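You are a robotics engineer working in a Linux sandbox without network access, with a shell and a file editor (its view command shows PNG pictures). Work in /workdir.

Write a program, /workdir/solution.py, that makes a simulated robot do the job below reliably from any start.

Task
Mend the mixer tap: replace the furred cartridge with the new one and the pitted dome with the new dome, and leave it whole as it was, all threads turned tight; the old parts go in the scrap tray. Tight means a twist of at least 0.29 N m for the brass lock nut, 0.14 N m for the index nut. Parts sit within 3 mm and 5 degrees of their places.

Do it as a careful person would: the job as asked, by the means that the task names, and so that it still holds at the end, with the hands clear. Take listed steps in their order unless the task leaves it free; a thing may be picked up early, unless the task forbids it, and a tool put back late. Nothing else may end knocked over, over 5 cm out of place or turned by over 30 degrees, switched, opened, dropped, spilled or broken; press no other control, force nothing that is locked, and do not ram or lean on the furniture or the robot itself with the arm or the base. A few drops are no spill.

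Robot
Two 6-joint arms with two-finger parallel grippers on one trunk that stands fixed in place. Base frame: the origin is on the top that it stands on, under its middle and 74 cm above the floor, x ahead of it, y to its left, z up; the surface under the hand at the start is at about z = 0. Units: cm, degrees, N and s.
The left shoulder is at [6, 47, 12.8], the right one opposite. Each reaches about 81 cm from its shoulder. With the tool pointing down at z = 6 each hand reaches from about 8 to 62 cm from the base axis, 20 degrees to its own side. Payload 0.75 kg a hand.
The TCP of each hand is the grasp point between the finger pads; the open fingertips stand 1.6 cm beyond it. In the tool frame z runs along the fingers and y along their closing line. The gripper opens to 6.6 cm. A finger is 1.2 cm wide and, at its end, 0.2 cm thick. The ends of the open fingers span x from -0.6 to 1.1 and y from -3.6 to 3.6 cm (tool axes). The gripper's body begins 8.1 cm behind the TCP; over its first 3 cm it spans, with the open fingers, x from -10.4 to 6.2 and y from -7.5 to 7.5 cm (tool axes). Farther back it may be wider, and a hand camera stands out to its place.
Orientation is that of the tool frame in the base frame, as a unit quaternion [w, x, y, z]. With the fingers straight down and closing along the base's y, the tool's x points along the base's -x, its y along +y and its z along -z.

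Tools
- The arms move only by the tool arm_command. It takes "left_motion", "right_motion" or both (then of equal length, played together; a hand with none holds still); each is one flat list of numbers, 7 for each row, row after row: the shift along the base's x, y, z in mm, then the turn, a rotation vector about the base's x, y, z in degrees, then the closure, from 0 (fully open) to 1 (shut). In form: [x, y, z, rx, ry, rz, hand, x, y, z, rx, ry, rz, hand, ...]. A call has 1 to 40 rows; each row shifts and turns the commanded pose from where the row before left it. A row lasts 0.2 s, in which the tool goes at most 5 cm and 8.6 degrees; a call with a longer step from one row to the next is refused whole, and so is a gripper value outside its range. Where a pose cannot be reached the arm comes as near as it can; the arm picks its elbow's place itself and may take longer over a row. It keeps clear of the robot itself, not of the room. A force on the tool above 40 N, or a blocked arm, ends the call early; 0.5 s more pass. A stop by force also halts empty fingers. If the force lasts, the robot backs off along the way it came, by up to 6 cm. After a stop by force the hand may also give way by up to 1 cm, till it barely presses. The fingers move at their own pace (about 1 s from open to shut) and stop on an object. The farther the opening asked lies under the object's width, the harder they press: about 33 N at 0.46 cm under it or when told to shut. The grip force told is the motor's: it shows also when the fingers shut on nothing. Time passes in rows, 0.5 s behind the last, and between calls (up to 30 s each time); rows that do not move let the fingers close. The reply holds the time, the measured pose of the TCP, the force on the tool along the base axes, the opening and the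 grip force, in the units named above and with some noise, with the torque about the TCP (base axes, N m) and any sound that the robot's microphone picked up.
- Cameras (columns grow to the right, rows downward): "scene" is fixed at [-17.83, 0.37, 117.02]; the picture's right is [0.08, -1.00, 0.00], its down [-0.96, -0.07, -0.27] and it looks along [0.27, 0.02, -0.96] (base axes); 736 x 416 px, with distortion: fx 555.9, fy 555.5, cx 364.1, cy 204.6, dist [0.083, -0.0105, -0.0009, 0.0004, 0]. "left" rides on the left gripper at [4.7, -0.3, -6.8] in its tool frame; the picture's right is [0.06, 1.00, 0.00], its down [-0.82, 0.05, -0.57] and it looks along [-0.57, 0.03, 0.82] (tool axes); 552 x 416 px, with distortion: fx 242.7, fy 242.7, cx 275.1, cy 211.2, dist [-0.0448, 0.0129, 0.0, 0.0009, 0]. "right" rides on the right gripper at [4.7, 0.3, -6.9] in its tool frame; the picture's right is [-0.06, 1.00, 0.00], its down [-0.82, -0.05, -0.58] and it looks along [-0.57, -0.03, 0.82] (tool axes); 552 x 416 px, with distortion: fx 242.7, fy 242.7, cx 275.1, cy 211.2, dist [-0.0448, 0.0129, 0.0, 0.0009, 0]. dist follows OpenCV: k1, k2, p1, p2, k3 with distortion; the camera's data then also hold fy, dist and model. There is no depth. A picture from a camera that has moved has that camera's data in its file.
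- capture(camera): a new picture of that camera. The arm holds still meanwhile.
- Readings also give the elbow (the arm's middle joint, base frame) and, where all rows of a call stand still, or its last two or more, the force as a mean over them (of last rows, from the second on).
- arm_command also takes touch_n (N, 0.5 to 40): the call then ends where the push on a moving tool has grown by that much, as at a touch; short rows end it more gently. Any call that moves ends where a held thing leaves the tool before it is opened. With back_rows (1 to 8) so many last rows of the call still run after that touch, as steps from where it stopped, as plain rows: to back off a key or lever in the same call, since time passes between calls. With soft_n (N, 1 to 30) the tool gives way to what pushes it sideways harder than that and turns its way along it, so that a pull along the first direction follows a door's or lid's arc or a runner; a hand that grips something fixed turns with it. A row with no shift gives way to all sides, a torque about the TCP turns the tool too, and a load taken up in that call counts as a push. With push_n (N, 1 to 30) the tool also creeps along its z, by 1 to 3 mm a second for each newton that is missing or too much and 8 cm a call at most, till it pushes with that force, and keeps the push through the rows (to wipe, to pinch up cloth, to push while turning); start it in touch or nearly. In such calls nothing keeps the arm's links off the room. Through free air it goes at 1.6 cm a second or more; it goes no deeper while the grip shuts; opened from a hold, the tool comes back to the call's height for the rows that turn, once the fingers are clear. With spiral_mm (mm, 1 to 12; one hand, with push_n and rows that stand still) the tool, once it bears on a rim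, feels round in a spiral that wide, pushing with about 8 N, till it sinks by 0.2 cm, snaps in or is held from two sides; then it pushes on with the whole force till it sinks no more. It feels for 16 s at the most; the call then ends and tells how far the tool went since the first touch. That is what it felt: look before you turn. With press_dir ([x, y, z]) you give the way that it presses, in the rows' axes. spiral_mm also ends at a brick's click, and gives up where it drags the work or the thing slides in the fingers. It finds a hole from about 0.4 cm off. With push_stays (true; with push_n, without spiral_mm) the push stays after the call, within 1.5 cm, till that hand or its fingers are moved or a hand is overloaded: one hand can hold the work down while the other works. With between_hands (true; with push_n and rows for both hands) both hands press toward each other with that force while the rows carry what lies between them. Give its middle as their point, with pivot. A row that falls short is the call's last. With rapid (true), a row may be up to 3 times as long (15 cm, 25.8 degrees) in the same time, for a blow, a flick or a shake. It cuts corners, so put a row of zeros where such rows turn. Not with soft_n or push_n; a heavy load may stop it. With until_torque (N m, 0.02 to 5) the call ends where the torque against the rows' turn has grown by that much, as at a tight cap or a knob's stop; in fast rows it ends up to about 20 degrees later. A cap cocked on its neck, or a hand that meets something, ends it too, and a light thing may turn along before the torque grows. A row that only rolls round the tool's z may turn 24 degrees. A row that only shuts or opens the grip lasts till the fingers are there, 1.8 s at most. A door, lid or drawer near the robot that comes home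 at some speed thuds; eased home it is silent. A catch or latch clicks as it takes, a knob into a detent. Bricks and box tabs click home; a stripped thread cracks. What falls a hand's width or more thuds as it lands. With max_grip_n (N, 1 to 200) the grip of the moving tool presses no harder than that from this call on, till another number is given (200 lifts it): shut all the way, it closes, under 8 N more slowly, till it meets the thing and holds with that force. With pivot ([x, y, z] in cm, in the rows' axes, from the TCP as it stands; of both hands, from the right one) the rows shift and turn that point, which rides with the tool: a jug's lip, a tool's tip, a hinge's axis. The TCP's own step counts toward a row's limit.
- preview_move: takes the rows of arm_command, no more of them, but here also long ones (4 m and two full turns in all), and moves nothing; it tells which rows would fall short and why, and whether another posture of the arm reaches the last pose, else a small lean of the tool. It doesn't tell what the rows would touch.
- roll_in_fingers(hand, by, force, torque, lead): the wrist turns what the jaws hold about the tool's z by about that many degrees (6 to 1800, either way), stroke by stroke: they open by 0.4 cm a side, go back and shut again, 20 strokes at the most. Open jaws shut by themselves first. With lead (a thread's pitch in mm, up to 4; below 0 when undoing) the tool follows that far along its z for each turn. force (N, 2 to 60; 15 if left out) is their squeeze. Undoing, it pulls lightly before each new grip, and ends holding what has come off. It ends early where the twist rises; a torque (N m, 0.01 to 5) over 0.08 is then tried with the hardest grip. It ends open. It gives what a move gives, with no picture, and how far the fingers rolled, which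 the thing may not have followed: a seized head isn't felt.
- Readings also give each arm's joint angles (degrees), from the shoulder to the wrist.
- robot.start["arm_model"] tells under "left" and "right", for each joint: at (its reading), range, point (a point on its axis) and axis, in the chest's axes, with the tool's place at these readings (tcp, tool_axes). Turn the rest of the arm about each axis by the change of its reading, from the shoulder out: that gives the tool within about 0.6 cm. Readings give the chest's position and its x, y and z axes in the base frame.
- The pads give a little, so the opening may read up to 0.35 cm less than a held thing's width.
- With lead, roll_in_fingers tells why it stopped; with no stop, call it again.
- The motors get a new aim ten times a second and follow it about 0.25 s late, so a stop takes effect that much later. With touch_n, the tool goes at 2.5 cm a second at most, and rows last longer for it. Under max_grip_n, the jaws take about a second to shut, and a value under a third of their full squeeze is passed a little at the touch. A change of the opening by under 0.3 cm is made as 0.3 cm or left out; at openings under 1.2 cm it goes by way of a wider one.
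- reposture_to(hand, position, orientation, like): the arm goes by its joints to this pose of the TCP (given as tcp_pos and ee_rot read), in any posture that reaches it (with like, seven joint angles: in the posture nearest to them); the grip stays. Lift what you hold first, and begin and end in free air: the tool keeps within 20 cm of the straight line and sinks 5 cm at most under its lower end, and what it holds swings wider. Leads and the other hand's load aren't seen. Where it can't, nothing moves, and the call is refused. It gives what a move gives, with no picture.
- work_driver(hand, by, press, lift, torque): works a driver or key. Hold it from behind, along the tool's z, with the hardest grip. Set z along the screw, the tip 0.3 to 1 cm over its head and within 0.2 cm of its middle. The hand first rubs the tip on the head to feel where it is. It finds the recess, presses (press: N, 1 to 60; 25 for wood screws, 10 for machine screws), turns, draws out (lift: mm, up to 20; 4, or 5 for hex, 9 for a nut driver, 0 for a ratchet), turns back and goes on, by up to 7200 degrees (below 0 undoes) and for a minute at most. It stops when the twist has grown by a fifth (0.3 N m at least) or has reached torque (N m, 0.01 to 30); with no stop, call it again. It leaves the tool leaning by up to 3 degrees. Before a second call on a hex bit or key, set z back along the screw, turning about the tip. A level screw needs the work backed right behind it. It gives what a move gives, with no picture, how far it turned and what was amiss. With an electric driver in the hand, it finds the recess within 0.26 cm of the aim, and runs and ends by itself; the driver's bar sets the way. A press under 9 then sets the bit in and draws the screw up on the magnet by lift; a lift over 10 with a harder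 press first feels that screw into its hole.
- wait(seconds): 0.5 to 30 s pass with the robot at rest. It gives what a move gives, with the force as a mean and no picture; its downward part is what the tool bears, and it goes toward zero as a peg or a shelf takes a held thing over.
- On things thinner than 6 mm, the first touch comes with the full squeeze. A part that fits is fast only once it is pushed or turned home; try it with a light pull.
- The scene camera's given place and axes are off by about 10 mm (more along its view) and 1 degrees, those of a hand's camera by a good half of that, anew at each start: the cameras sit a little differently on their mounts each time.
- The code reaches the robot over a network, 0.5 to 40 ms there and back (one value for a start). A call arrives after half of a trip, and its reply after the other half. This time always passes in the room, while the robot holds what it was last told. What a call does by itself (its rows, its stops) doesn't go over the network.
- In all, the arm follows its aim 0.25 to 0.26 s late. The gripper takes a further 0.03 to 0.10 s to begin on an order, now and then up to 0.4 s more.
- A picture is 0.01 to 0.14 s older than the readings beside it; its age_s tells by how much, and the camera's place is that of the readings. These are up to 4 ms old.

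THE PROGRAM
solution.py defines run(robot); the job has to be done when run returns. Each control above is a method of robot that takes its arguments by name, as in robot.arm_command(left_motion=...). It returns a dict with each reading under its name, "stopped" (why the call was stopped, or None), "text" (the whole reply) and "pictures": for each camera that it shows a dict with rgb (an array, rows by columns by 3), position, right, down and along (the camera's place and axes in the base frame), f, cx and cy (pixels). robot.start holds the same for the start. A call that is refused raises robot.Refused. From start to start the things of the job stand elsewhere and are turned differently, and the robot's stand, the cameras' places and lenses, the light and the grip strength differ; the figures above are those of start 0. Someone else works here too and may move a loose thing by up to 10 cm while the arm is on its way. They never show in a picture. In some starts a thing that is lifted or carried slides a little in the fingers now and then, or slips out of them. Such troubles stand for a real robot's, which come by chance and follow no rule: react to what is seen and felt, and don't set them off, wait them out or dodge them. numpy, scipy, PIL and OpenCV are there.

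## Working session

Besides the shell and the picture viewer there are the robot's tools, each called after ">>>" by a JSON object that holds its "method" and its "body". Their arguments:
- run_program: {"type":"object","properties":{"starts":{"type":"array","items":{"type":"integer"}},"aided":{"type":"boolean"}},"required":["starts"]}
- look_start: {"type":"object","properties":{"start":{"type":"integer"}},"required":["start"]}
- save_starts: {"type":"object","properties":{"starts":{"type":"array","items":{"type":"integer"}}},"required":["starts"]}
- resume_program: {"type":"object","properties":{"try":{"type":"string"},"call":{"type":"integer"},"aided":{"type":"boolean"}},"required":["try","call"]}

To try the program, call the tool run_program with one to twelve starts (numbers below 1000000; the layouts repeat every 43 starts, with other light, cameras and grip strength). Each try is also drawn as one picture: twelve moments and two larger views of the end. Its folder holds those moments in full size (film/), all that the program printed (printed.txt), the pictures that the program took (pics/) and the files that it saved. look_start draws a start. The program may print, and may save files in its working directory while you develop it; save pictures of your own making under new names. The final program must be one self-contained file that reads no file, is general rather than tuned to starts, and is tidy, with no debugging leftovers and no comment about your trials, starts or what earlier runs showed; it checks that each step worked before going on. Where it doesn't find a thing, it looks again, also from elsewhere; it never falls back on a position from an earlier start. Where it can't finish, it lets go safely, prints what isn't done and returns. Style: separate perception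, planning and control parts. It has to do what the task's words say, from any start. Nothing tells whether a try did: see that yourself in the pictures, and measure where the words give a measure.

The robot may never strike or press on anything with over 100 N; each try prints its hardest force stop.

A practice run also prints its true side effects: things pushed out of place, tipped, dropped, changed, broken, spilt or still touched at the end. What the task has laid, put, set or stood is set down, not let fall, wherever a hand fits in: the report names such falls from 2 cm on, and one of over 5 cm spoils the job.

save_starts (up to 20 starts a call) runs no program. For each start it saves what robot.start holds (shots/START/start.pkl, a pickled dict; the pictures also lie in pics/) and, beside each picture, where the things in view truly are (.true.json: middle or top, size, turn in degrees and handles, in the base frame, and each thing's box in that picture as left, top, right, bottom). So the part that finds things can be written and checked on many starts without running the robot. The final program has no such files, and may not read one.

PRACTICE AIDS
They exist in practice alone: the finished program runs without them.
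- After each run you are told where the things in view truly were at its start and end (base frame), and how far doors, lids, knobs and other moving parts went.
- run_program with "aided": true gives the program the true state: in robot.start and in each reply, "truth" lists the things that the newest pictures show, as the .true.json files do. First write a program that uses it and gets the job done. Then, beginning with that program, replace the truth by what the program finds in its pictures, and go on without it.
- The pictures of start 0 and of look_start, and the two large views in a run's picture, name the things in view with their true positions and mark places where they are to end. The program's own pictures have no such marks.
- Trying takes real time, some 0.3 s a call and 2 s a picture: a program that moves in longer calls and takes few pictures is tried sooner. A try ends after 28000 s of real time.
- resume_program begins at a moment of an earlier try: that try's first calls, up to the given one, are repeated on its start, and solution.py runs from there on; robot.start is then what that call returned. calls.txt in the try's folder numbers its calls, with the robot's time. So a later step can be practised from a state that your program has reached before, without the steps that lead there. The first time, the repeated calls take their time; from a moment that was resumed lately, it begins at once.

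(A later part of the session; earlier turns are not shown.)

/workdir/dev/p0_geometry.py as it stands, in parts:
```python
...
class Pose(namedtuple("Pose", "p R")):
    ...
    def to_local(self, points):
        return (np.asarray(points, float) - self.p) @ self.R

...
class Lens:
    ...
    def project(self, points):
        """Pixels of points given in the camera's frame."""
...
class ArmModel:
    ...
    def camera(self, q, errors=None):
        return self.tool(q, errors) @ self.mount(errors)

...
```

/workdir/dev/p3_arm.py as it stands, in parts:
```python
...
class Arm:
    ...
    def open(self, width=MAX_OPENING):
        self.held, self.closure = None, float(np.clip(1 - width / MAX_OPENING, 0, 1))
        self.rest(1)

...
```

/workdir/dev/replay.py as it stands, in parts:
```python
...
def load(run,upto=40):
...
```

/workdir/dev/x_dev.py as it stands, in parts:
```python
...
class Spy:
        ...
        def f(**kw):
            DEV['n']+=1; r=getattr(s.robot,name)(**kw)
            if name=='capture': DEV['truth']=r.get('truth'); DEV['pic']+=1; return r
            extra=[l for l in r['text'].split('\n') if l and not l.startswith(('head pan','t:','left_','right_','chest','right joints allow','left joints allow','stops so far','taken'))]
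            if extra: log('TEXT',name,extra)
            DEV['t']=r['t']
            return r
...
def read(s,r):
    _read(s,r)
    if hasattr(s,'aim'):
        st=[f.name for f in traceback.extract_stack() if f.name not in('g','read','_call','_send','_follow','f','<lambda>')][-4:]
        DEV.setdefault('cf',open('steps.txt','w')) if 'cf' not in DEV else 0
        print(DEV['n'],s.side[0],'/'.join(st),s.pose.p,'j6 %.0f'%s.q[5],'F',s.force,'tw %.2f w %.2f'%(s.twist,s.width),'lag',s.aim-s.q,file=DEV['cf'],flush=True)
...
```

```bash
cd /workdir/runs/089_start489 && grep -n "TROUBLE\|plan_pick\|USE\|OK$\|admits\|inspect\|fallen_grasp\|end_grasp\|SLIP" log.txt | cut -c1-230 | head -90
```

```text
30: 160   !! TROUBLE in inspect the part left the fingers p [19.06 -4.54 24.3 ] w 0.0
87: 437     USE left
139: 561      find_fallen [120, 121] [41.52 -9.1   0.  ] [40.33 -7.84  1.58]/side-115 s0.29 all ['0.00', '0.29', '0.15'] mid [39.99 -8.56  1.58] [([28.3, 15.6, 1.2], 90)] 1s OK
140: 561      admits index nut [40.33 -7.84  1.58]/side-115 0.00 -> False
149: 623      find_fallen [135, 136] [ 28.5  -26.35   0.  ] [ 28.56 -28.67   1.5 ]/side49 s0.39 all ['0.00', '0.39', '0.20'] mid [ 29.08 -28.06   1.5 ] [([28.3, 15.6, 1.2], 90)] 1s OK
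150: 623      admits index nut [ 28.56 -28.67   1.5 ]/side49 0.00 -> False
178: 717     !! TROUBLE in locate the index nut is not to be seen p [38.03 10.79 34.16] w 6.6
184: 726   USE right
234: 975     USE left
255:1123      find_fallen [263, 264] [ 28.52 -26.28   0.  ] [ 28.57 -28.6    1.58]/side51 s0.40 all ['0.00', '0.40', '0.19'] mid [ 29.08 -27.98   1.58] [([28.3, 15.6, 1.2], 90)] 1s OK
256:1123      admits index nut [ 28.57 -28.6    1.58]/side51 0.00 -> False
284:1218     !! TROUBLE in locate the index nut is not to be seen p [38.21 10.66 34.1 ] w 6.6
290:1228   USE right
341:1493     USE left
353:1579      find_fallen [379, 380] [41.69 -9.16  0.  ] [40.33 -7.84  1.58]/side-115 s0.29 all ['0.00', '0.29', '0.15'] mid [39.99 -8.57  1.58] [([28.3, 15.6, 1.2], 90)] 1s OK
354:1579      admits index nut [40.33 -7.84  1.58]/side-115 0.00 -> False
362:1636      find_fallen [393, 394] [ 28.57 -26.32   0.  ] [ 28.65 -28.73   1.48]/side50 s0.40 all ['0.00', '0.40', '0.19'] mid [ 29.17 -28.12   1.48] [([28.3, 15.6, 1.2], 90)] 1s OK
363:1636      admits index nut [ 28.65 -28.73   1.48]/side50 0.00 -> False
364:1647      find_fallen [395, 396] [  2.14 -28.06   0.  ] [  2.37 -28.47   1.27]/side180 s0.30 all ['0.00', '0.30', '0.17'] mid [  1.57 -28.47   1.27] [([28.3, 15.6, 1.2], 90)] 1s OK
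365:1647      admits index nut [  2.37 -28.47   1.27]/side180 0.00 -> False
393:1738     !! TROUBLE in locate the index nut is not to be seen p [38.06 10.67 34.14] w 6.6
399:1747   USE right
450:2019     USE left
462:2101      find_fallen [511, 512] [41.69 -9.1   0.  ] [40.37 -7.89  1.54]/side-116 s0.29 all ['0.00', '0.29', '0.19'] mid [40.02 -8.61  1.54] [([28.3, 15.6, 1.2], 90)] 1s OK
463:2101      admits index nut [40.37 -7.89  1.54]/side-116 0.00 -> False
472:2164      find_fallen [526, 527] [ 28.47 -26.     0.  ] [ 27.82 -28.01   1.34]/side47 s0.33 all ['0.00', '0.33', '0.21'] mid [ 28.36 -27.42   1.34] [([28.3, 15.6, 1.2], 90)] 1s OK
473:2164      admits index nut [ 27.82 -28.01   1.34]/side47 0.00 -> True
475:2164     fallen_grasp 2 None
476:2164     fallen_grasp 10 None
477:2164     end_grasp None
478:2164    !! TROUBLE in stand_up the index nut has fallen over and can't be stood up p [ 14.28 -12.78  22.26] w 6.6
480:2164   plan_pick right new cartridge [ 27.62 -23.17  -0.12]/-0 False -> [ 27.62 -23.17   5.38]/y75/t0 room 2.6
481:2164   USE right
486:2171   plan_pick right new cartridge [ 27.63 -23.18  -0.09]/-0 False -> [ 27.63 -23.18   5.41]/y75/t0 room 2.6
487:2171   plan_pick right new cartridge [ 27.63 -23.18  -0.09]/-0 -> [ 27.63 -23.18   5.41]/y75/t0 room 2.6
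493:2189   inspect -> True new cartridge hold [ 0.05 -0.02  5.26] pitch -0.3 s0.73 TRUE [ 27.8 -23.3   4.1] tilt 0 err [-0.02 -0.02  0.02]
496:2190   SLIP new cartridge [ 27.62 -23.2   16.79] from tap [  8.72 -18.39]
499:2194   !! TROUBLE in park the part left the fingers p [ 27.57 -23.1   22.25] w 0.0
509:2224      find_fallen [535, 536, 537] [ 20.98 -21.59   0.  ] [ 24.68 -22.44   1.63]/side167 s0.64 all ['0.02', '0.64'] mid [ 19.82 -21.28   1.63] [([20.0, -21.5, 1.8], 90)] 5s OK
510:2224      admits new cartridge [ 24.68 -22.44   1.63]/side167 0.00 -> True
512:2224     fallen_grasp 2 [ 19.49 -21.2    2.23]/y-193/t40
516:2241     inspect -> True new cartridge hold [3.94 0.01 3.73] pitch 50.3 s0.72 TRUE [ 20.  -21.5   3.4] tilt 90 err [ 4.81 -1.14  2.19]
521:2250       inspect -> True new cartridge hold [ 3.92 -0.05  3.7 ] pitch 49.7 s0.66 TRUE [ 10.  -22.3   3.4] tilt 1 err [-0.07 -0.05 -0.07]
523:2267       !! TROUBLE in set_down a pose is out of reach p [  9.9  -22.07   5.38] w 4.58
533:2298      find_fallen [545, 546, 547] [  9.97 -21.59   0.  ] [ 10.1  -21.7   -0.06]/-0 s0.64 all ['0.64', '0.10'] mid [ 10.1  -21.7    4.94] [([10.2, -21.9, 5.0], 0)] 5s OK
534:2298      admits new cartridge [ 10.1  -21.7   -0.06]/-0 0.00 -> True
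535:2298   plan_pick right new cartridge [ 10.1  -21.7   -0.06]/-0 False -> [ 10.1  -21.7    5.44]/y75/t0 room 4.4
536:2298   plan_pick right new cartridge [ 10.1  -21.7   -0.06]/-0 -> [ 10.1  -21.7    5.44]/y75/t0 room 4.4
542:2314   inspect -> True new cartridge hold [-0.04 -0.    5.43] pitch -0.6 s0.74 TRUE [ 10.2 -21.9   4. ] tilt 1 err [-0.07 -0.09  0.03]
547:2323    inspect -> True new cartridge hold [-0.11 -0.01  5.38] pitch -1.9 s0.73 TRUE [ 10.  -22.2   3.3] tilt 1 err [-0.11 -0.07  0.13]
566:2434      find_fallen [576, 577] [ 12.14 -47.9    0.  ] [ 10.95 -47.28   1.01]/side-1 s0.29 all ['0.00', '0.29', '0.09'] mid [ 11.75 -47.29   1.01] [([28.3, 15.6, 1.2], 90)] 1s OK
567:2434      admits index nut [ 10.95 -47.28   1.01]/side-1 0.00 -> False
601:2588     USE left
605:2611      find_fallen [620, 621] [  9.32 -25.     0.  ] [  9.63 -25.43   1.2 ]/side177 s0.31 all ['0.00', '0.31', '0.17'] mid [  8.83 -25.39   1.2 ] [([28.3, 15.6, 1.2], 90)] 1s OK
606:2611      admits index nut [  9.63 -25.43   1.2 ]/side177 0.00 -> True
608:2611     fallen_grasp 2 None
609:2611     fallen_grasp 10 None
610:2611     end_grasp None
611:2611    !! TROUBLE in stand_up the index nut has fallen over and can't be stood up p [  8.92 -18.39  12.45] w 6.6
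616:2618   USE right
629:2720      find_fallen [642, 643] [ 10.32 -24.72   0.  ] [ 10.38 -25.53   1.08]/side76 s0.29 all ['0.00', '0.29', '0.11'] mid [ 10.57 -24.75   1.08] [([28.3, 15.6, 1.2], 90)] 1s OK
630:2720      admits index nut [ 10.38 -25.53   1.08]/side76 0.00 -> True
632:2720     fallen_grasp 2 None
633:2720     fallen_grasp 10 None
634:2720     end_grasp None
635:2720    !! TROUBLE in stand_up the index nut has fallen over and can't be stood up p [ 15.4  -24.88   7.45] w 4.55
637:2720   plan_pick right new cartridge [ 10.06 -21.8   -0.03]/-0 False -> [ 10.06 -21.8    5.47]/y90/t0 room 2.6
642:2724   plan_pick right new cartridge [ 10.03 -21.9   -0.1 ]/-0 False -> [ 10.03 -21.9    5.4 ]/y90/t0 room 2.5
643:2724   plan_pick right new cartridge [ 10.03 -21.9   -0.1 ]/-0 -> [ 10.03 -21.9    5.4 ]/y90/t0 room 2.5
649:2742   inspect -> True new cartridge hold [-0.07  0.    5.36] pitch -1.0 s0.76 TRUE [ 10.1 -22.    4.1] tilt 0 err [-0.02 -0.01 -0.03]
654:2751    inspect -> True new cartridge hold [-0.09 -0.    5.58] pitch -1.3 s0.75 TRUE [ 38.2 -22.2   3. ] tilt 1 err [-0.14 -0.06  0.14]
708:2998     USE left
718:3074      find_fallen [725, 726] [ 40.34 -25.07   0.  ] [ 40.76 -23.81   1.15]/side-152 s0.38 all ['0.00', '0.38', '0.26'] mid [ 40.05 -24.19   1.15] [([28.3, 15.6, 1.2], 90)] 1s OK
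719:3074      admits index nut [ 40.76 -23.81   1.15]/side-152 0.00 -> True
721:3074     fallen_grasp 2 None
722:3074     fallen_grasp 10 None
723:3074     end_grasp None
724:3074    !! TROUBLE in stand_up the index nut has fallen over and can't be stood up p [ 20.83 -11.63  22.38] w 6.6
731:3087   USE right
782:3348     USE left
786:3371      find_fallen [801, 802] [ 39.4 -25.2   0. ] [ 39.47 -24.1    1.04]/side32 s0.34 all ['0.00', '0.34', '0.17'] mid [ 40.15 -23.68   1.04] [([28.3, 15.6, 1.2], 90)] 1s OK
787:3371      admits index nut [ 39.47 -24.1    1.04]/side32 0.00 -> True
789:3371     fallen_grasp 2 None
790:3371     fallen_grasp 10 None
791:3371     end_grasp None
792:3371    !! TROUBLE in stand_up the index nut has fallen over and can't be stood up p [ 20.07 -11.23  22.41] w 6.6
794:3371   plan_pick right new cartridge [ 38.08 -21.86  -0.1 ]/0 False -> [ 38.08 -21.86   5.4 ]/y-30/t0 room 2.6
795:3371   USE right
800:3378   plan_pick right new cartridge [ 38.14 -21.99  -0.09]/-0 False -> [ 38.14 -21.99   5.41]/y-30/t0 room 2.6
801:3378   plan_pick right new cartridge [ 38.14 -21.99  -0.09]/-0 -> [ 38.14 -21.99   5.41]/y-30/t0 room 2.6
```

```bash
cd /workdir/runs/089_start497 && grep -n "TROUBLE\|plan_pick\|USE\|OK$\|admits\|inspect\|fallen_grasp\|end_grasp\|SLIP" log.txt | cut -c1-230 | head -60; cd ../089_start539;  grep -n "TROUBLE\|plan_pick\|USE\|OK$\|admits\|inspect\|fallen_grasp\|end_grasp\|SLIP" log.txt | cut -c1-230 | head -60
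```

```text
29: 169   inspect -> True index nut hold [ 0.05 -0.02  1.86] pitch 0.6 s0.81 TRUE [18.8 -5.1 21.8] tilt 1 err [-0.02 -0.04 -0.04]
34: 176    SLIP index nut [  6.01 -18.1   16.63] from tap [-12.97 -12.96]
37: 180    !! TROUBLE in set_down the part left the fingers p [  5.92 -18.04  18.4 ] w 0.0
92: 433     USE left
138: 528      find_fallen [107, 108] [ -0.44 -31.83   0.  ] [  0.55 -30.27   1.68]/side-84 s0.37 all ['0.00', '0.37', '0.32'] mid [  0.63 -31.06   1.68] [([19.4, -13.8, 1.2], 90)] 1s OK
139: 528      admits index nut [  0.55 -30.27   1.68]/side-84 0.00 -> False
185: 764     !! TROUBLE in locate the index nut is not to be seen p [35.31  3.39 29.06] w 6.6
190: 770   USE right
196: 809      find_fallen [174, 175, 176] [ 19.71 -14.52   0.  ] [ 19.85 -14.55   1.13]/side136 s0.31 all ['0.00', '0.31', '0.23'] mid [ 19.27 -14.     1.13] [([19.4, -13.8, 1.2], 90)] 1s OK
197: 809      admits index nut [ 19.85 -14.55   1.13]/side136 0.00 -> True
199: 809     fallen_grasp 2 None
200: 809     fallen_grasp 10 None
201: 809     end_grasp None
202: 809    !! TROUBLE in stand_up the index nut has fallen over and can't be stood up p [ 23.77 -15.36  12.51] w 4.0
204: 809   plan_pick right new cartridge [ 19.36 -20.67   0.02]/0 False -> [ 19.36 -20.67   5.52]/y60/t0 room 2.9
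209: 813   plan_pick right new cartridge [ 18.95 -18.8   -0.11]/-0 False -> [ 18.95 -18.8    5.39]/y45/t0 room 2.4
210: 813   plan_pick right new cartridge [ 18.95 -18.8   -0.11]/-0 -> [ 18.95 -18.8    5.39]/y45/t0 room 2.4
216: 831   inspect -> True new cartridge hold [0.09 0.02 5.31] pitch 0.0 s0.73 TRUE [ 18.9 -18.8   4.1] tilt 0 err [-0.01 -0.06 -0.02]
219: 834   SLIP new cartridge [ 13.89 -19.71  22.24] from tap [ -5.09 -14.57]
222: 838   !! TROUBLE in park the part left the fingers p [ 13.94 -19.71  27.57] w 0.0
232: 868      find_fallen [184, 185, 186] [ 18.29 -24.31   0.  ] [ 15.95 -21.88   1.69]/side-46 s0.57 all ['0.02', '0.57'] mid [ 19.41 -25.49   1.69] [([19.3, -25.3, 1.8], 90)] 5s OK
233: 868      admits new cartridge [ 15.95 -21.88   1.69]/side-46 0.00 -> True
235: 868     fallen_grasp 2 [ 19.64 -25.73   2.3 ]/y-46/t40
239: 882     inspect -> True new cartridge hold [ 3.48 -0.06  4.7 ] pitch 48.8 s0.46 TRUE [ 19.3 -25.2   3.7] tilt 90 err [-3.7   3.57  1.21]
244: 891       inspect -> True new cartridge hold [3.29 0.   4.93] pitch 41.8 s0.60 TRUE [ 15.8 -24.6   3.4] tilt 2 err [ 0.39  0.77 -0.15]
251: 915   plan_pick right new cartridge [ 16.06 -24.6   -0.12]/-0 False -> [ 16.06 -24.6    5.38]/y60/t0 room 5.4
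252: 915   plan_pick right new cartridge [ 16.06 -24.6   -0.12]/-0 -> [ 16.06 -24.6    5.38]/y60/t0 room 5.4
258: 932   inspect -> True new cartridge hold [0.09 0.   5.34] pitch -0.0 s0.71 TRUE [ 16.  -24.4   4.2] tilt 0 err [ 0.06 -0.05 -0.1 ]
263: 941    inspect -> True new cartridge hold [0.1  0.01 5.31] pitch -0.0 s0.72 TRUE [ 15.9 -23.9   3.4] tilt 0 err [-0.05 -0.12 -0.06]
268: 955   plan_pick right new dome [ 26.88 -14.17  -0.02]/0 False -> [ 26.88 -14.17   2.98]/y-60/t0 room 1.2
273: 960   plan_pick right new dome [ 26.93 -14.25  -0.02]/-0 False -> [ 26.93 -14.25   2.98]/y-60/t0 room 1.3
274: 960   plan_pick right new dome [ 26.93 -14.25  -0.02]/-0 -> [ 26.93 -14.25   2.98]/y-60/t0 room 1.3
280: 977   inspect -> True new dome hold [0.04 0.04 2.81] pitch -0.7 s0.70 TRUE [ 27.3 -13.9   3.9] tilt 0 err [-0.07 -0.06  0.02]
285: 984    SLIP new dome [  5.89 -17.99  19.77] from tap [-13.09 -12.84]
288: 988    !! TROUBLE in set_down the part left the fingers p [  5.9  -17.96  22.56] w 0.0
299:1027      find_fallen [208, 209] [  0.63 -30.49   0.  ] [  0.06 -30.65   4.46]/y-180/t0 s0.27 all ['0.01', '0.26', '0.27'] mid [  0.06 -30.65   2.26] [([-5.7, -25.7, 2.2], 180)] 2s OK
300:1027      admits new dome [  0.06 -30.65   4.46]/y-180/t0 0.00 -> False
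303:1062      find_fallen [215, 216, 217] [19.62 -0.82  4.3 ] [18.18  2.98  7.07]/side-11 s0.25 all ['0.00', '0.25', '0.09'] mid [20.34  2.55  7.07] [([-5.7, -25.7, 2.2], 180)] 2s OK
304:1062      admits new dome [18.18  2.98  7.07]/side-11 4.30 -> True
306:1062     fallen_grasp 2 None
307:1062     fallen_grasp 10 None
308:1062     end_grasp None
309:1062    USE left
315:1103      find_fallen [224, 225, 226] [ 22.1  -11.45   4.3 ] [23.82 -8.59  7.14]/side-153 s0.24 all ['0.00', '0.24', '0.13'] mid [21.86 -9.59  7.14] [([-5.7, -25.7, 2.2], 180)] 2s OK
316:1103      admits new dome [23.82 -8.59  7.14]/side-153 4.30 -> True
318:1103     fallen_grasp 2 None
319:1103     fallen_grasp 10 None
320:1103     end_grasp None
321:1103    !! TROUBLE in stand_up the new dome has fallen over and can't be stood up p [11.8  -8.92 19.35] w 6.6
326:1109   USE right
332:1135      find_fallen [231, 232, 233] [19.65 -0.89  4.3 ] [18.15  3.04  7.03]/side-11 s0.24 all ['0.00', '0.24', '0.08'] mid [20.31  2.61  7.03] [([-5.7, -25.7, 2.2], 180)] 2s OK
333:1135      admits new dome [18.15  3.04  7.03]/side-11 4.30 -> True
335:1135     fallen_grasp 2 None
336:1135     fallen_grasp 10 None
337:1135     end_grasp None
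338:1135    USE left
349:1234      find_fallen [252, 253, 254] [ 21.06 -15.99   0.  ] [ 16.93 -16.72   2.85]/side-23 s0.24 all ['0.00', '0.24', '0.09'] mid [ 18.95 -17.58   2.85] [([-5.7, -25.7, 2.2], 180)] 2s OK
350:1234      admits new dome [ 16.93 -16.72   2.85]/side-23 0.00 -> True
352:1234     fallen_grasp 2 None
353:1234     fallen_grasp 10 None
29: 174   inspect -> True index nut hold [ 0.12 -0.02  2.16] pitch 0.2 s0.80 TRUE [18.9 -0.3 21.7] tilt 0 err [ 0.02 -0.05 -0.  ]
34: 181    SLIP index nut [ 11.01 -16.96  16.82] from tap [ -7.86 -17.74]
37: 185    !! TROUBLE in set_down the part left the fingers p [ 10.91 -16.84  18.87] w 0.0
46: 211      find_fallen [27, 28, 29] [22.25 -8.7   0.  ] [22.87 -8.08  1.79]/y-180/t0 s0.31 all ['0.00', '0.31', '0.31'] mid [22.87 -8.08  0.99] [([22.2, -9.0, 1.2], 90)] 1s OK
47: 211      admits index nut [22.87 -8.08  1.79]/y-180/t0 0.00 -> True
49: 211     fallen_grasp 2 None
50: 211     fallen_grasp 10 [23.02 -8.63  2.1 ]/y-75/t20
54: 230      !! TROUBLE in grip the fingers don't hold the index nut p [22.98 -8.68  1.95] w 1.52
64: 260      find_fallen [34, 35, 36] [22.73 -8.69  0.  ] [23.48 -7.85  1.19]/side-161 s0.38 all ['0.00', '0.38', '0.22'] mid [22.73 -8.11  1.19] [([22.5, -8.9, 1.2], 90)] 1s OK
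65: 260      admits index nut [23.48 -7.85  1.19]/side-161 0.00 -> True
67: 260     fallen_grasp 2 None
68: 260     fallen_grasp 10 None
69: 260     end_grasp [22.91 -8.65  2.75]/y-71/t20
73: 276     inspect -> True index nut hold [-0.97  0.84  3.18] pitch 112.2 s0.39 TRUE [22.7 -9.   3.5] tilt 90 err [ 1.34 -0.03 -0.27]
78: 285       inspect -> True index nut hold [-0.61  0.78  2.14] pitch 99.8 s0.43 TRUE [ 10.9 -18.2   4.6] tilt 42 err [ 0.41 -0.31  0.42]
84: 327      find_fallen [43, 44, 45] [ 10.35 -17.5    0.  ] [ 10.53 -17.63  -0.13]/-0 s0.63 all ['0.63', '0.34', '0.43'] mid [ 10.53 -17.63   0.67] [([10.2, -18.1, 0.8], 0)] 1s OK
85: 327      admits index nut [ 10.53 -17.63  -0.13]/-0 0.00 -> True
86: 327   plan_pick right index nut [ 10.53 -17.63  -0.13]/-0 False -> [ 10.53 -17.63   1.87]/y75/t0 room 3.5
87: 327   plan_pick right index nut [ 10.53 -17.63  -0.13]/-0 -> [ 10.53 -17.63   1.87]/y75/t0 room 3.5
93: 345   inspect -> True index nut hold [ 0.04 -0.01  2.03] pitch -0.2 s0.81 TRUE [ 10.2 -18.    4. ] tilt 0 err [ 0.53 -0.37 -0.1 ]
98: 354    inspect -> True index nut hold [ 0.04 -0.01  2.03] pitch -0.4 s0.80 TRUE [ 10.7 -17.6   3.5] tilt 1 err [ 0.53 -0.35 -0.09]
```

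```bash
cd /workdir/runs/089_start489 && ls film | tail -4; sed -n 30,135p log.txt | cut -c1-200 | grep -v "   find [0-9]"
```

```text
08_4364s.png
09_5392s.png
10_5738s.png
11_6376s.png
 160   !! TROUBLE in inspect the part left the fingers p [19.06 -4.54 24.3 ] w 0.0
 160  > free_hand
 165  > detach index nut
 165   > grip_on_tap index nut -44.49
 180    find_leaning [22, 23, 24] [18.44 -5.22 20.06]/side-41 s0.24 tilt 65 dir -41 mid [18.99 -5.69 20.4 ] [([28.3, 15.6, 1.2], 90)]
 180    see_on_tap index nut -> None s0.67
 180  > pick index nut
 180   > stand_up index nut
 180    > locate index nut
 180     > seek_fallen index nut [18.9  -4.81  0.  ]/0
 190      areas [1.8, 0.5, 20.0] largest 14
 190      find_covered [25, 26, 27] [(18.2, 5.4), (12.6, 7.9)]
 204      find_fallen [28, 29, 30] [18.19  5.37  0.  ] [16.85  4.19  1.  ]/side-15 s0.21 all ['0.00', '0.21', '0.13'] mid [17.62  3.98  1.  ] [([28.3, 15.6, 1.2], 90)] 1s NO
 220      find_fallen [31, 32, 33] [12.65  7.9   0.  ] [12.1   6.43  0.87]/side179 s0.18 all ['0.00', '0.18', '0.04'] mid [11.3   6.45  0.87] [([28.3, 15.6, 1.2], 90)] 1s NO
 231      areas [1.2] largest 14
 231      find_covered [34, 35, 36] [(18.5, -8.9)]
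 245      find_fallen [37, 38, 39] [18.48 -8.88  4.3 ] [18.72 -9.26  5.4 ]/side67 s0.24 all ['0.00', '0.24', '0.06'] mid [19.03 -8.52  5.4 ] [([28.3, 15.6, 1.2], 90)] 1s NO
 255      areas [3.4] largest 14
 255      find_covered [40, 41, 42] [(19.6, 0.4)]
 270      find_fallen [43, 44, 45] [19.58  0.38  4.3 ] [18.18  1.3   5.81]/side-12 s0.22 all ['0.00', '0.22', '0.12'] mid [18.96  1.13  5.81] [([28.3, 15.6, 1.2], 90)] 1s NO
 283      areas [] largest 14
 283      find_covered [46, 47, 48] []
 293      areas [0.5, 2.2] largest 14
 293      find_covered [49, 50, 51] [(10.2, 4.9), (28.2, 16.1)]
 308      find_fallen [52, 53, 54] [10.15  4.85  0.  ] [9.92 6.55 1.01]/side-123 s0.18 all ['0.00', '0.18', '0.08'] mid [9.48 5.88 1.01] [([28.3, 15.6, 1.2], 90)] 1s NO
 324      find_fallen [55, 56, 57] [28.23 16.08  0.  ] [28.32 15.85  1.76]/y-180/t0 s0.18 all ['0.00', '0.17', '0.18'] mid [28.32 15.85  0.96] [([28.3, 15.6, 1.2], 90)] 1s NO
 337      areas [2.2] largest 14
 337      find_covered [58, 59, 60] [(-2.0, 5.9)]
 346      find_fallen [61, 62] [-2.04  5.93  0.  ] [-4.22  6.44  1.57]/side12 s0.16 all ['0.00', '0.16', '0.13'] mid [-3.43  6.6   1.57] [([28.3, 15.6, 1.2], 90)] 1s NO
 357      areas [] largest 14
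 357      find_covered [63, 64, 65] []
 357      > seek_standing index nut [18.9  -4.81  0.  ]/0
 437     USE left
 444     fit_fingers . 6.60 -> 1.00
 444     > calibrate [18.9  -4.81  0.  ]/-0 0.30 lever 17.30
 458      fit_tap [., ., .] lever 17.30 -> None [1, 1, 1, 1] q 2 [ 0.78  0.47 -0.6  -2.66  0.88  2.74  0.6   0.22  0.14 -0.13 -0.3   0.28] [18.96 -5.5  -0.07]
 458      fit_tap [., ., .] lever 17.30 -> None [2, 2, 3, 2] q 6 [ 1.02  0.12 -0.53 -3.36  2.62 -0.77  0.61  0.23  0.15 -0.21 -0.41  0.26] [18.76 -4.16  0.47]
 458      fit_tap [., ., .] lever 17.30 -> None [2, 2, 3, 2] q 9 [ 1.07  0.23 -0.14 -3.5   0.98  0.22  0.62  0.21  0.16 -0.3  -0.28  0.27] [18.93 -5.24 -0.15]
 478      fit_tap [., ., .] lever 17.30 1.50 9 -> None [2, 2, 3, 2, 3, 2, 1, 1, 3, 3] q 19 [ 1.24 -0.21  0.28 -3.68  0.96  0.59  0.62  0.19  0.17 -0.36 -0.21  0.19] [18.92 -5.17 -0.16]
 478      fit_tap [., ., .] lever 17.30 0.80 3 -> None [2, 2, 3, 2, 3, 2, 1, 2, 3, 3] q 22 [ 1.1   0.03  0.17 -3.53  0.71  0.43  0.62  0.2   0.16 -0.37 -0.24  0.23] [18.94 -5.34 -0.25]
 478     swing 0.17 -> None
 478     > seek_fallen index nut [18.9  -4.81  0.  ]/0
 490      areas [] largest 14
 490      find_covered [102, 103, 104] []
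 500      areas [6.8, 0.5] largest 14
 500      find_covered [105, 106, 107] [(19.2, -9.6), (22.2, -10.7)]
 515      find_fallen [108, 109, 110] [19.22 -9.62  4.3 ] [18.37 -9.78  5.59]/side-173 s0.25 all ['0.00', '0.25', '0.08'] mid [17.58 -9.87  5.59] [([28.3, 15.6, 1.2], 90)] 1s NO
 530      find_fallen [111, 112, 113] [ 22.25 -10.7    4.3 ] [ 21.59 -11.35   5.42]/side6 s0.21 all ['0.00', '0.21', '0.07'] mid [ 22.38 -11.27   5.42] [([28.3, 15.6, 1.2], 90)] 1s NO
 541      areas [] largest 14
```

View /workdir/runs/089_start489/film.png

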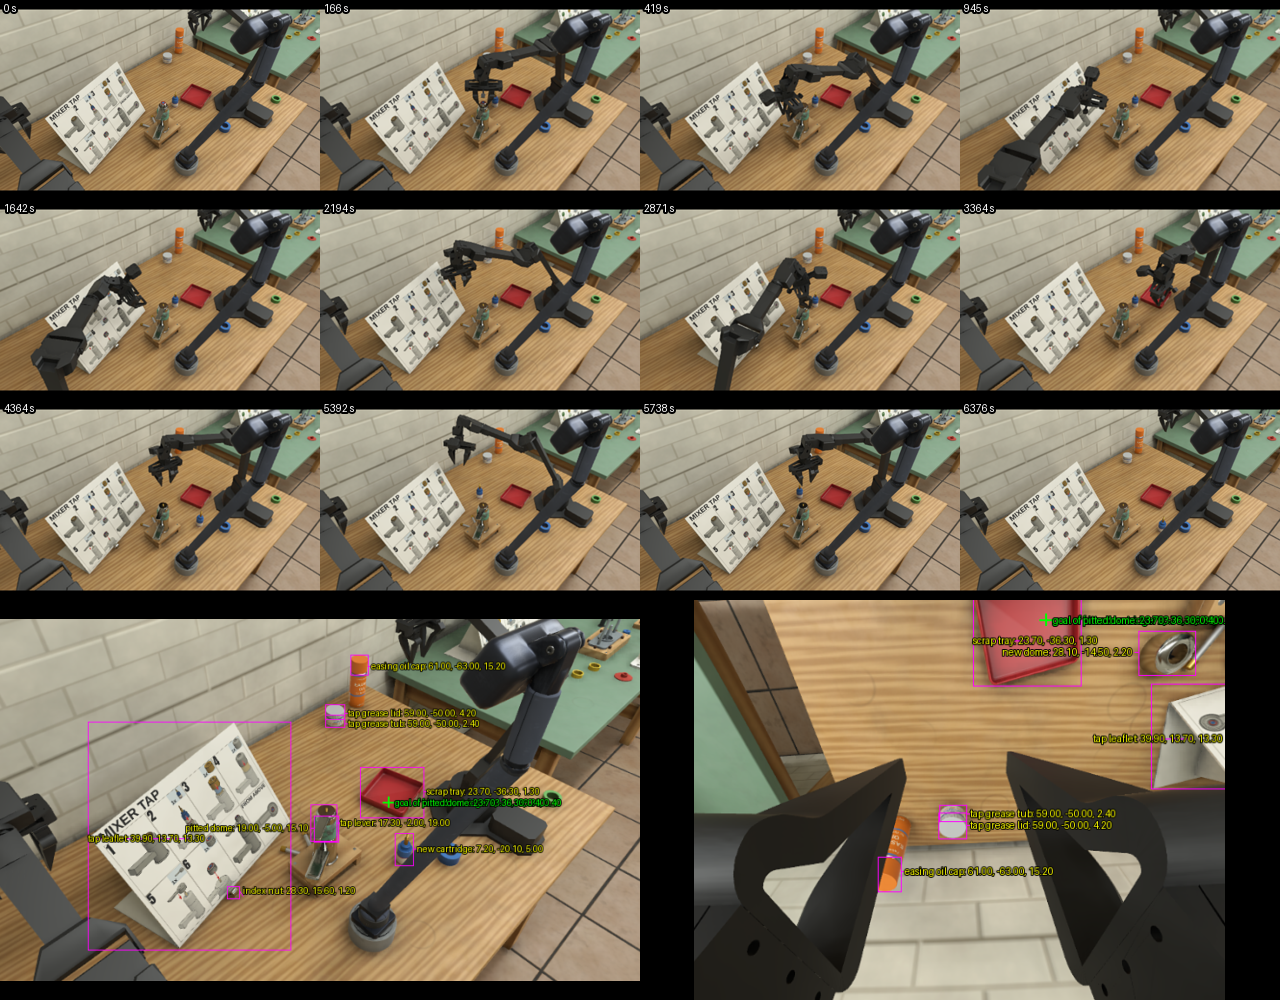

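```bash
cd /workdir/dev && grep -n "find_fallen.*\[2[789]\.[0-9]* 1[456]\.[0-9]*  *0\. *\]" ../runs/089_start489/log.txt | cut -c1-200; cat > t33.py <<'EOF'
exec(open('/workdir/dev/replay.py').read())
job,view=load('089_start489',24)
ims=[]
for n in (55,56,57):
    v=view(n); print(n,v.camera.p, np.linalg.norm(v.camera.p-[28.3,15.6,1.2]))
    px=v.lens.project(v.camera.to_local(np.array([[28.3,15.6,1.2]])))[0]
    run='/workdir/runs/089_start489/pics/'
    pics=sorted([f for f in os.listdir(run) if f.endswith('png') and not f.startswith('000_')],key=lambda f:int(f.split('_')[0]))
    im=cv2.imread(run+pics[n-1]); x,y=map(int,px)
    crop=cv2.resize(cv2.copyMakeBorder(im,50,50,50,50,0)[y+15:y+85,x+4:x+96],(552,420),interpolation=cv2.INTER_CUBIC)
    cv2.circle(im,(x,y),18,(0,255,0),1)
    ims.append(np.vstack([im,crop]))
cv2.imwrite('/workdir/dev/o33.png',np.hstack(ims))
EOF
python3 t33.py; grep -n "^def find_fallen" -B42 -A28 p1_see.py
```

```text
55: 324      find_fallen [55, 56, 57] [28.23 16.08  0.  ] [28.32 15.85  1.76]/y-180/t0 s0.18 all ['0.00', '0.17', '0.18'] mid [28.32 15.85  0.96] [([28.3, 15.6, 1.2], 90)] 1s NO
202: 858      find_fallen [193, 194, 195] [28.23 16.01  0.  ] [28.19 15.67  1.97]/y-180/t0 s0.24 all ['0.00', '0.19', '0.24'] mid [28.19 15.67  1.17] [([28.3, 15.6, 1.2], 90)] 1s NO
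309:1375      find_fallen [324, 325, 326] [28.24 16.21  0.  ] [27.83 16.68  0.93]/side-71 s0.20 all ['0.00', '0.20', '0.14'] mid [28.09 15.93  0.93] [([28.3, 15.6, 1.2], 90)] 1s NO
357:1603      find_fallen [384, 385, 386] [28.13 15.8   0.  ] [27.18 16.42  1.2 ]/side14 s0.25 all ['0.00', '0.25', '0.14'] mid [27.95 16.62  1.2 ] [([28.3, 15.6, 1.2], 90)] 1s NO
418:1895      find_fallen [456, 457, 458] [28.21 16.19  0.  ] [28.05 16.89  0.91]/side-79 s0.19 all ['0.00', '0.19', '0.18'] mid [28.2  16.1   0.91] [([28.3, 15.6, 1.2], 90)] 1s NO
55 [16.56  6.46 23.24] 26.594644603442067
56 [21.89 -1.11 28.36] 32.528035883074494
57 [ 33.11 -12.63  26.21] 38.02275937283781
412-
413-def find_on_tap(view, shape, seat, rise):
414-    """The best sighting of a part on the tap's axis, at most `rise` above its seat."""
415-    poses = [seat.shifted(UP * z) for z in np.arange(0.0, rise + 0.01, 0.3)]
416-    if len(shape.bars):
417-        poses = [spin([view], shape, pose, 9.0) for pose in poses]
418-    poses = sorted(poses, key=lambda pose: -judge(view, shape, pose))[:4]
419-    fits = [refine([view], shape, pose, pose, [0.08, 0.08, 0.3, 0, 0, 5 if len(shape.bars) else 0]) for pose in poses]
420-    return max((Sighting(pose, judge(view, shape, pose)) for pose in fits), key=lambda sighting: sighting.score)
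421-
422-
423-def best_fit(views, shape, poses, shifts, spread):
424-    """The best sighting in all views together, from trying each of these poses with each of these shifts."""
425-    options = []
426-    for pose in poses:
427-        matches = 0.0
428-        for view in views:
429-            points, _, normals = (some[::3] for some in drawn(view, shape, pose))
430-            matches += edge_match(view, view.pixels(pose.to_world(points) + shifts[:, None]), normals)
431-        options.append((matches.max(), pose.shifted(shifts[matches.argmax()])))
432-    sightings = []
433-    for _, pose in sorted(options, key=lambda option: -option[0])[:6]:
434-        if len(shape.bars) and not on_side(pose):
435-            pose = spin(views, shape, pose)
436-        for _ in range(2):
437-            pose = refine(views, shape, pose, pose, spread)
438-        sightings.append(Sighting(pose, np.mean([judge(view, shape, pose) for view in views])))
439-    return max(sightings, key=lambda sighting: sighting.score)
440-
441-
442-def find_leaning(views, shape, seat, rise):
443-    """The best sighting of a part that may lean on the tap, at most `rise` above its seat; upright in case of doubt."""
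444-    step, swivel = shape.angle_step, 5 if len(shape.bars) else 0
445-    rises = UP * np.arange(0, rise, 0.2)[:, None]
446-    upright = best_fit(views, shape, [seat], rises, [0.08, 0.08, 0.3, 0, 0, swivel])
447-    tilts = [(x, y, 0) for x, y in square_grid(5 * step, step).reshape(-1, 2) if np.hypot(x, y) < 5.1 * step]
448-    shifts = (level_grid(1.0, 0.2).reshape(-1, 1, 3) + rises).reshape(-1, 3)
449-    leaning = best_fit(views, shape, [Pose(seat.p, turn(tilt) @ seat.R) for tilt in tilts], shifts,
450-                       [0.5, 0.5, 0.5, step, step, swivel])
451-    return upright if upright.score > leaning.score - 0.06 else leaning
452-
453-
454:def find_fallen(views, shape, spot):
455-    """The pose of a part that covers `spot`, upright, on its side or upside down; or None."""
456-    if len(shape.bars):
457-        on_sides = [turn([0, 7, 0]) @ turn([side, 0, 0]) for side in (90, -90)]
458-        reach, tips = 2.6, [np.eye(3), turn([0, -175, 0]), *on_sides]
459-    else:
460-        flat_topped = shape.face == shape.height
461-        reach, tips = 0.6, [turn([tip, 0, 0]) for tip in ((0, 90, 180) if flat_topped else (0, 90))]
462-    shifts = level_grid(shape.size / 2 + reach, 0.2).reshape(-1, 3)
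463-    sightings = []
464-    for tip in tips:
465-        pointed = len(shape.bars) or abs(tip[2, 2]) < 0.5
466-        yaws = np.arange(0, 360 if pointed else 1, shape.angle_step)
467-        poses = [resting(shape, spot, turn(UP * yaw) @ tip) for yaw in yaws]
468-        sightings.append(best_fit(views, shape, poses, shifts, [0.5, 0.5, 0.2, 0, 0, 5 if pointed else 0]))
469-    best = max(sightings, key=lambda sighting: sighting.score + (0.0 if leans(sighting.pose) else 0.1))
470-    return best.pose if best.score > min(0.28, 0.52 / np.sqrt(shape.size)) else None  # short outlines match by chance
471-
472-
473-def find_covered(views, vacant, shape):
474-    """The middles of the patches among the `vacant` places where all views show a thing no bigger than the part."""
475-    step, largest = 0.3, 5 * shape.size * shape.radius
476-    low, high = vacant.min(0), vacant.max(0)
477-    places = level_grid((high - low).max() / 2, step) + (low + high) / 2 + UP * shape.radius
478-    seen = np.sum([view.sees(places) > 0.9 for view in views], 0) >= 2
479-    free = np.max([view.shows(paint, places) for view in views for paint in ("wood", "red")], 0) > 0.5
480-    covered = seen & ~free & (cKDTree(vacant[:, :2]).query(places[..., :2])[0] < 0.75)
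481-    return [places[patch].mean(0) for patch in patches(covered) if 0.5 < patch.sum() * step ** 2 < largest]
482-
```

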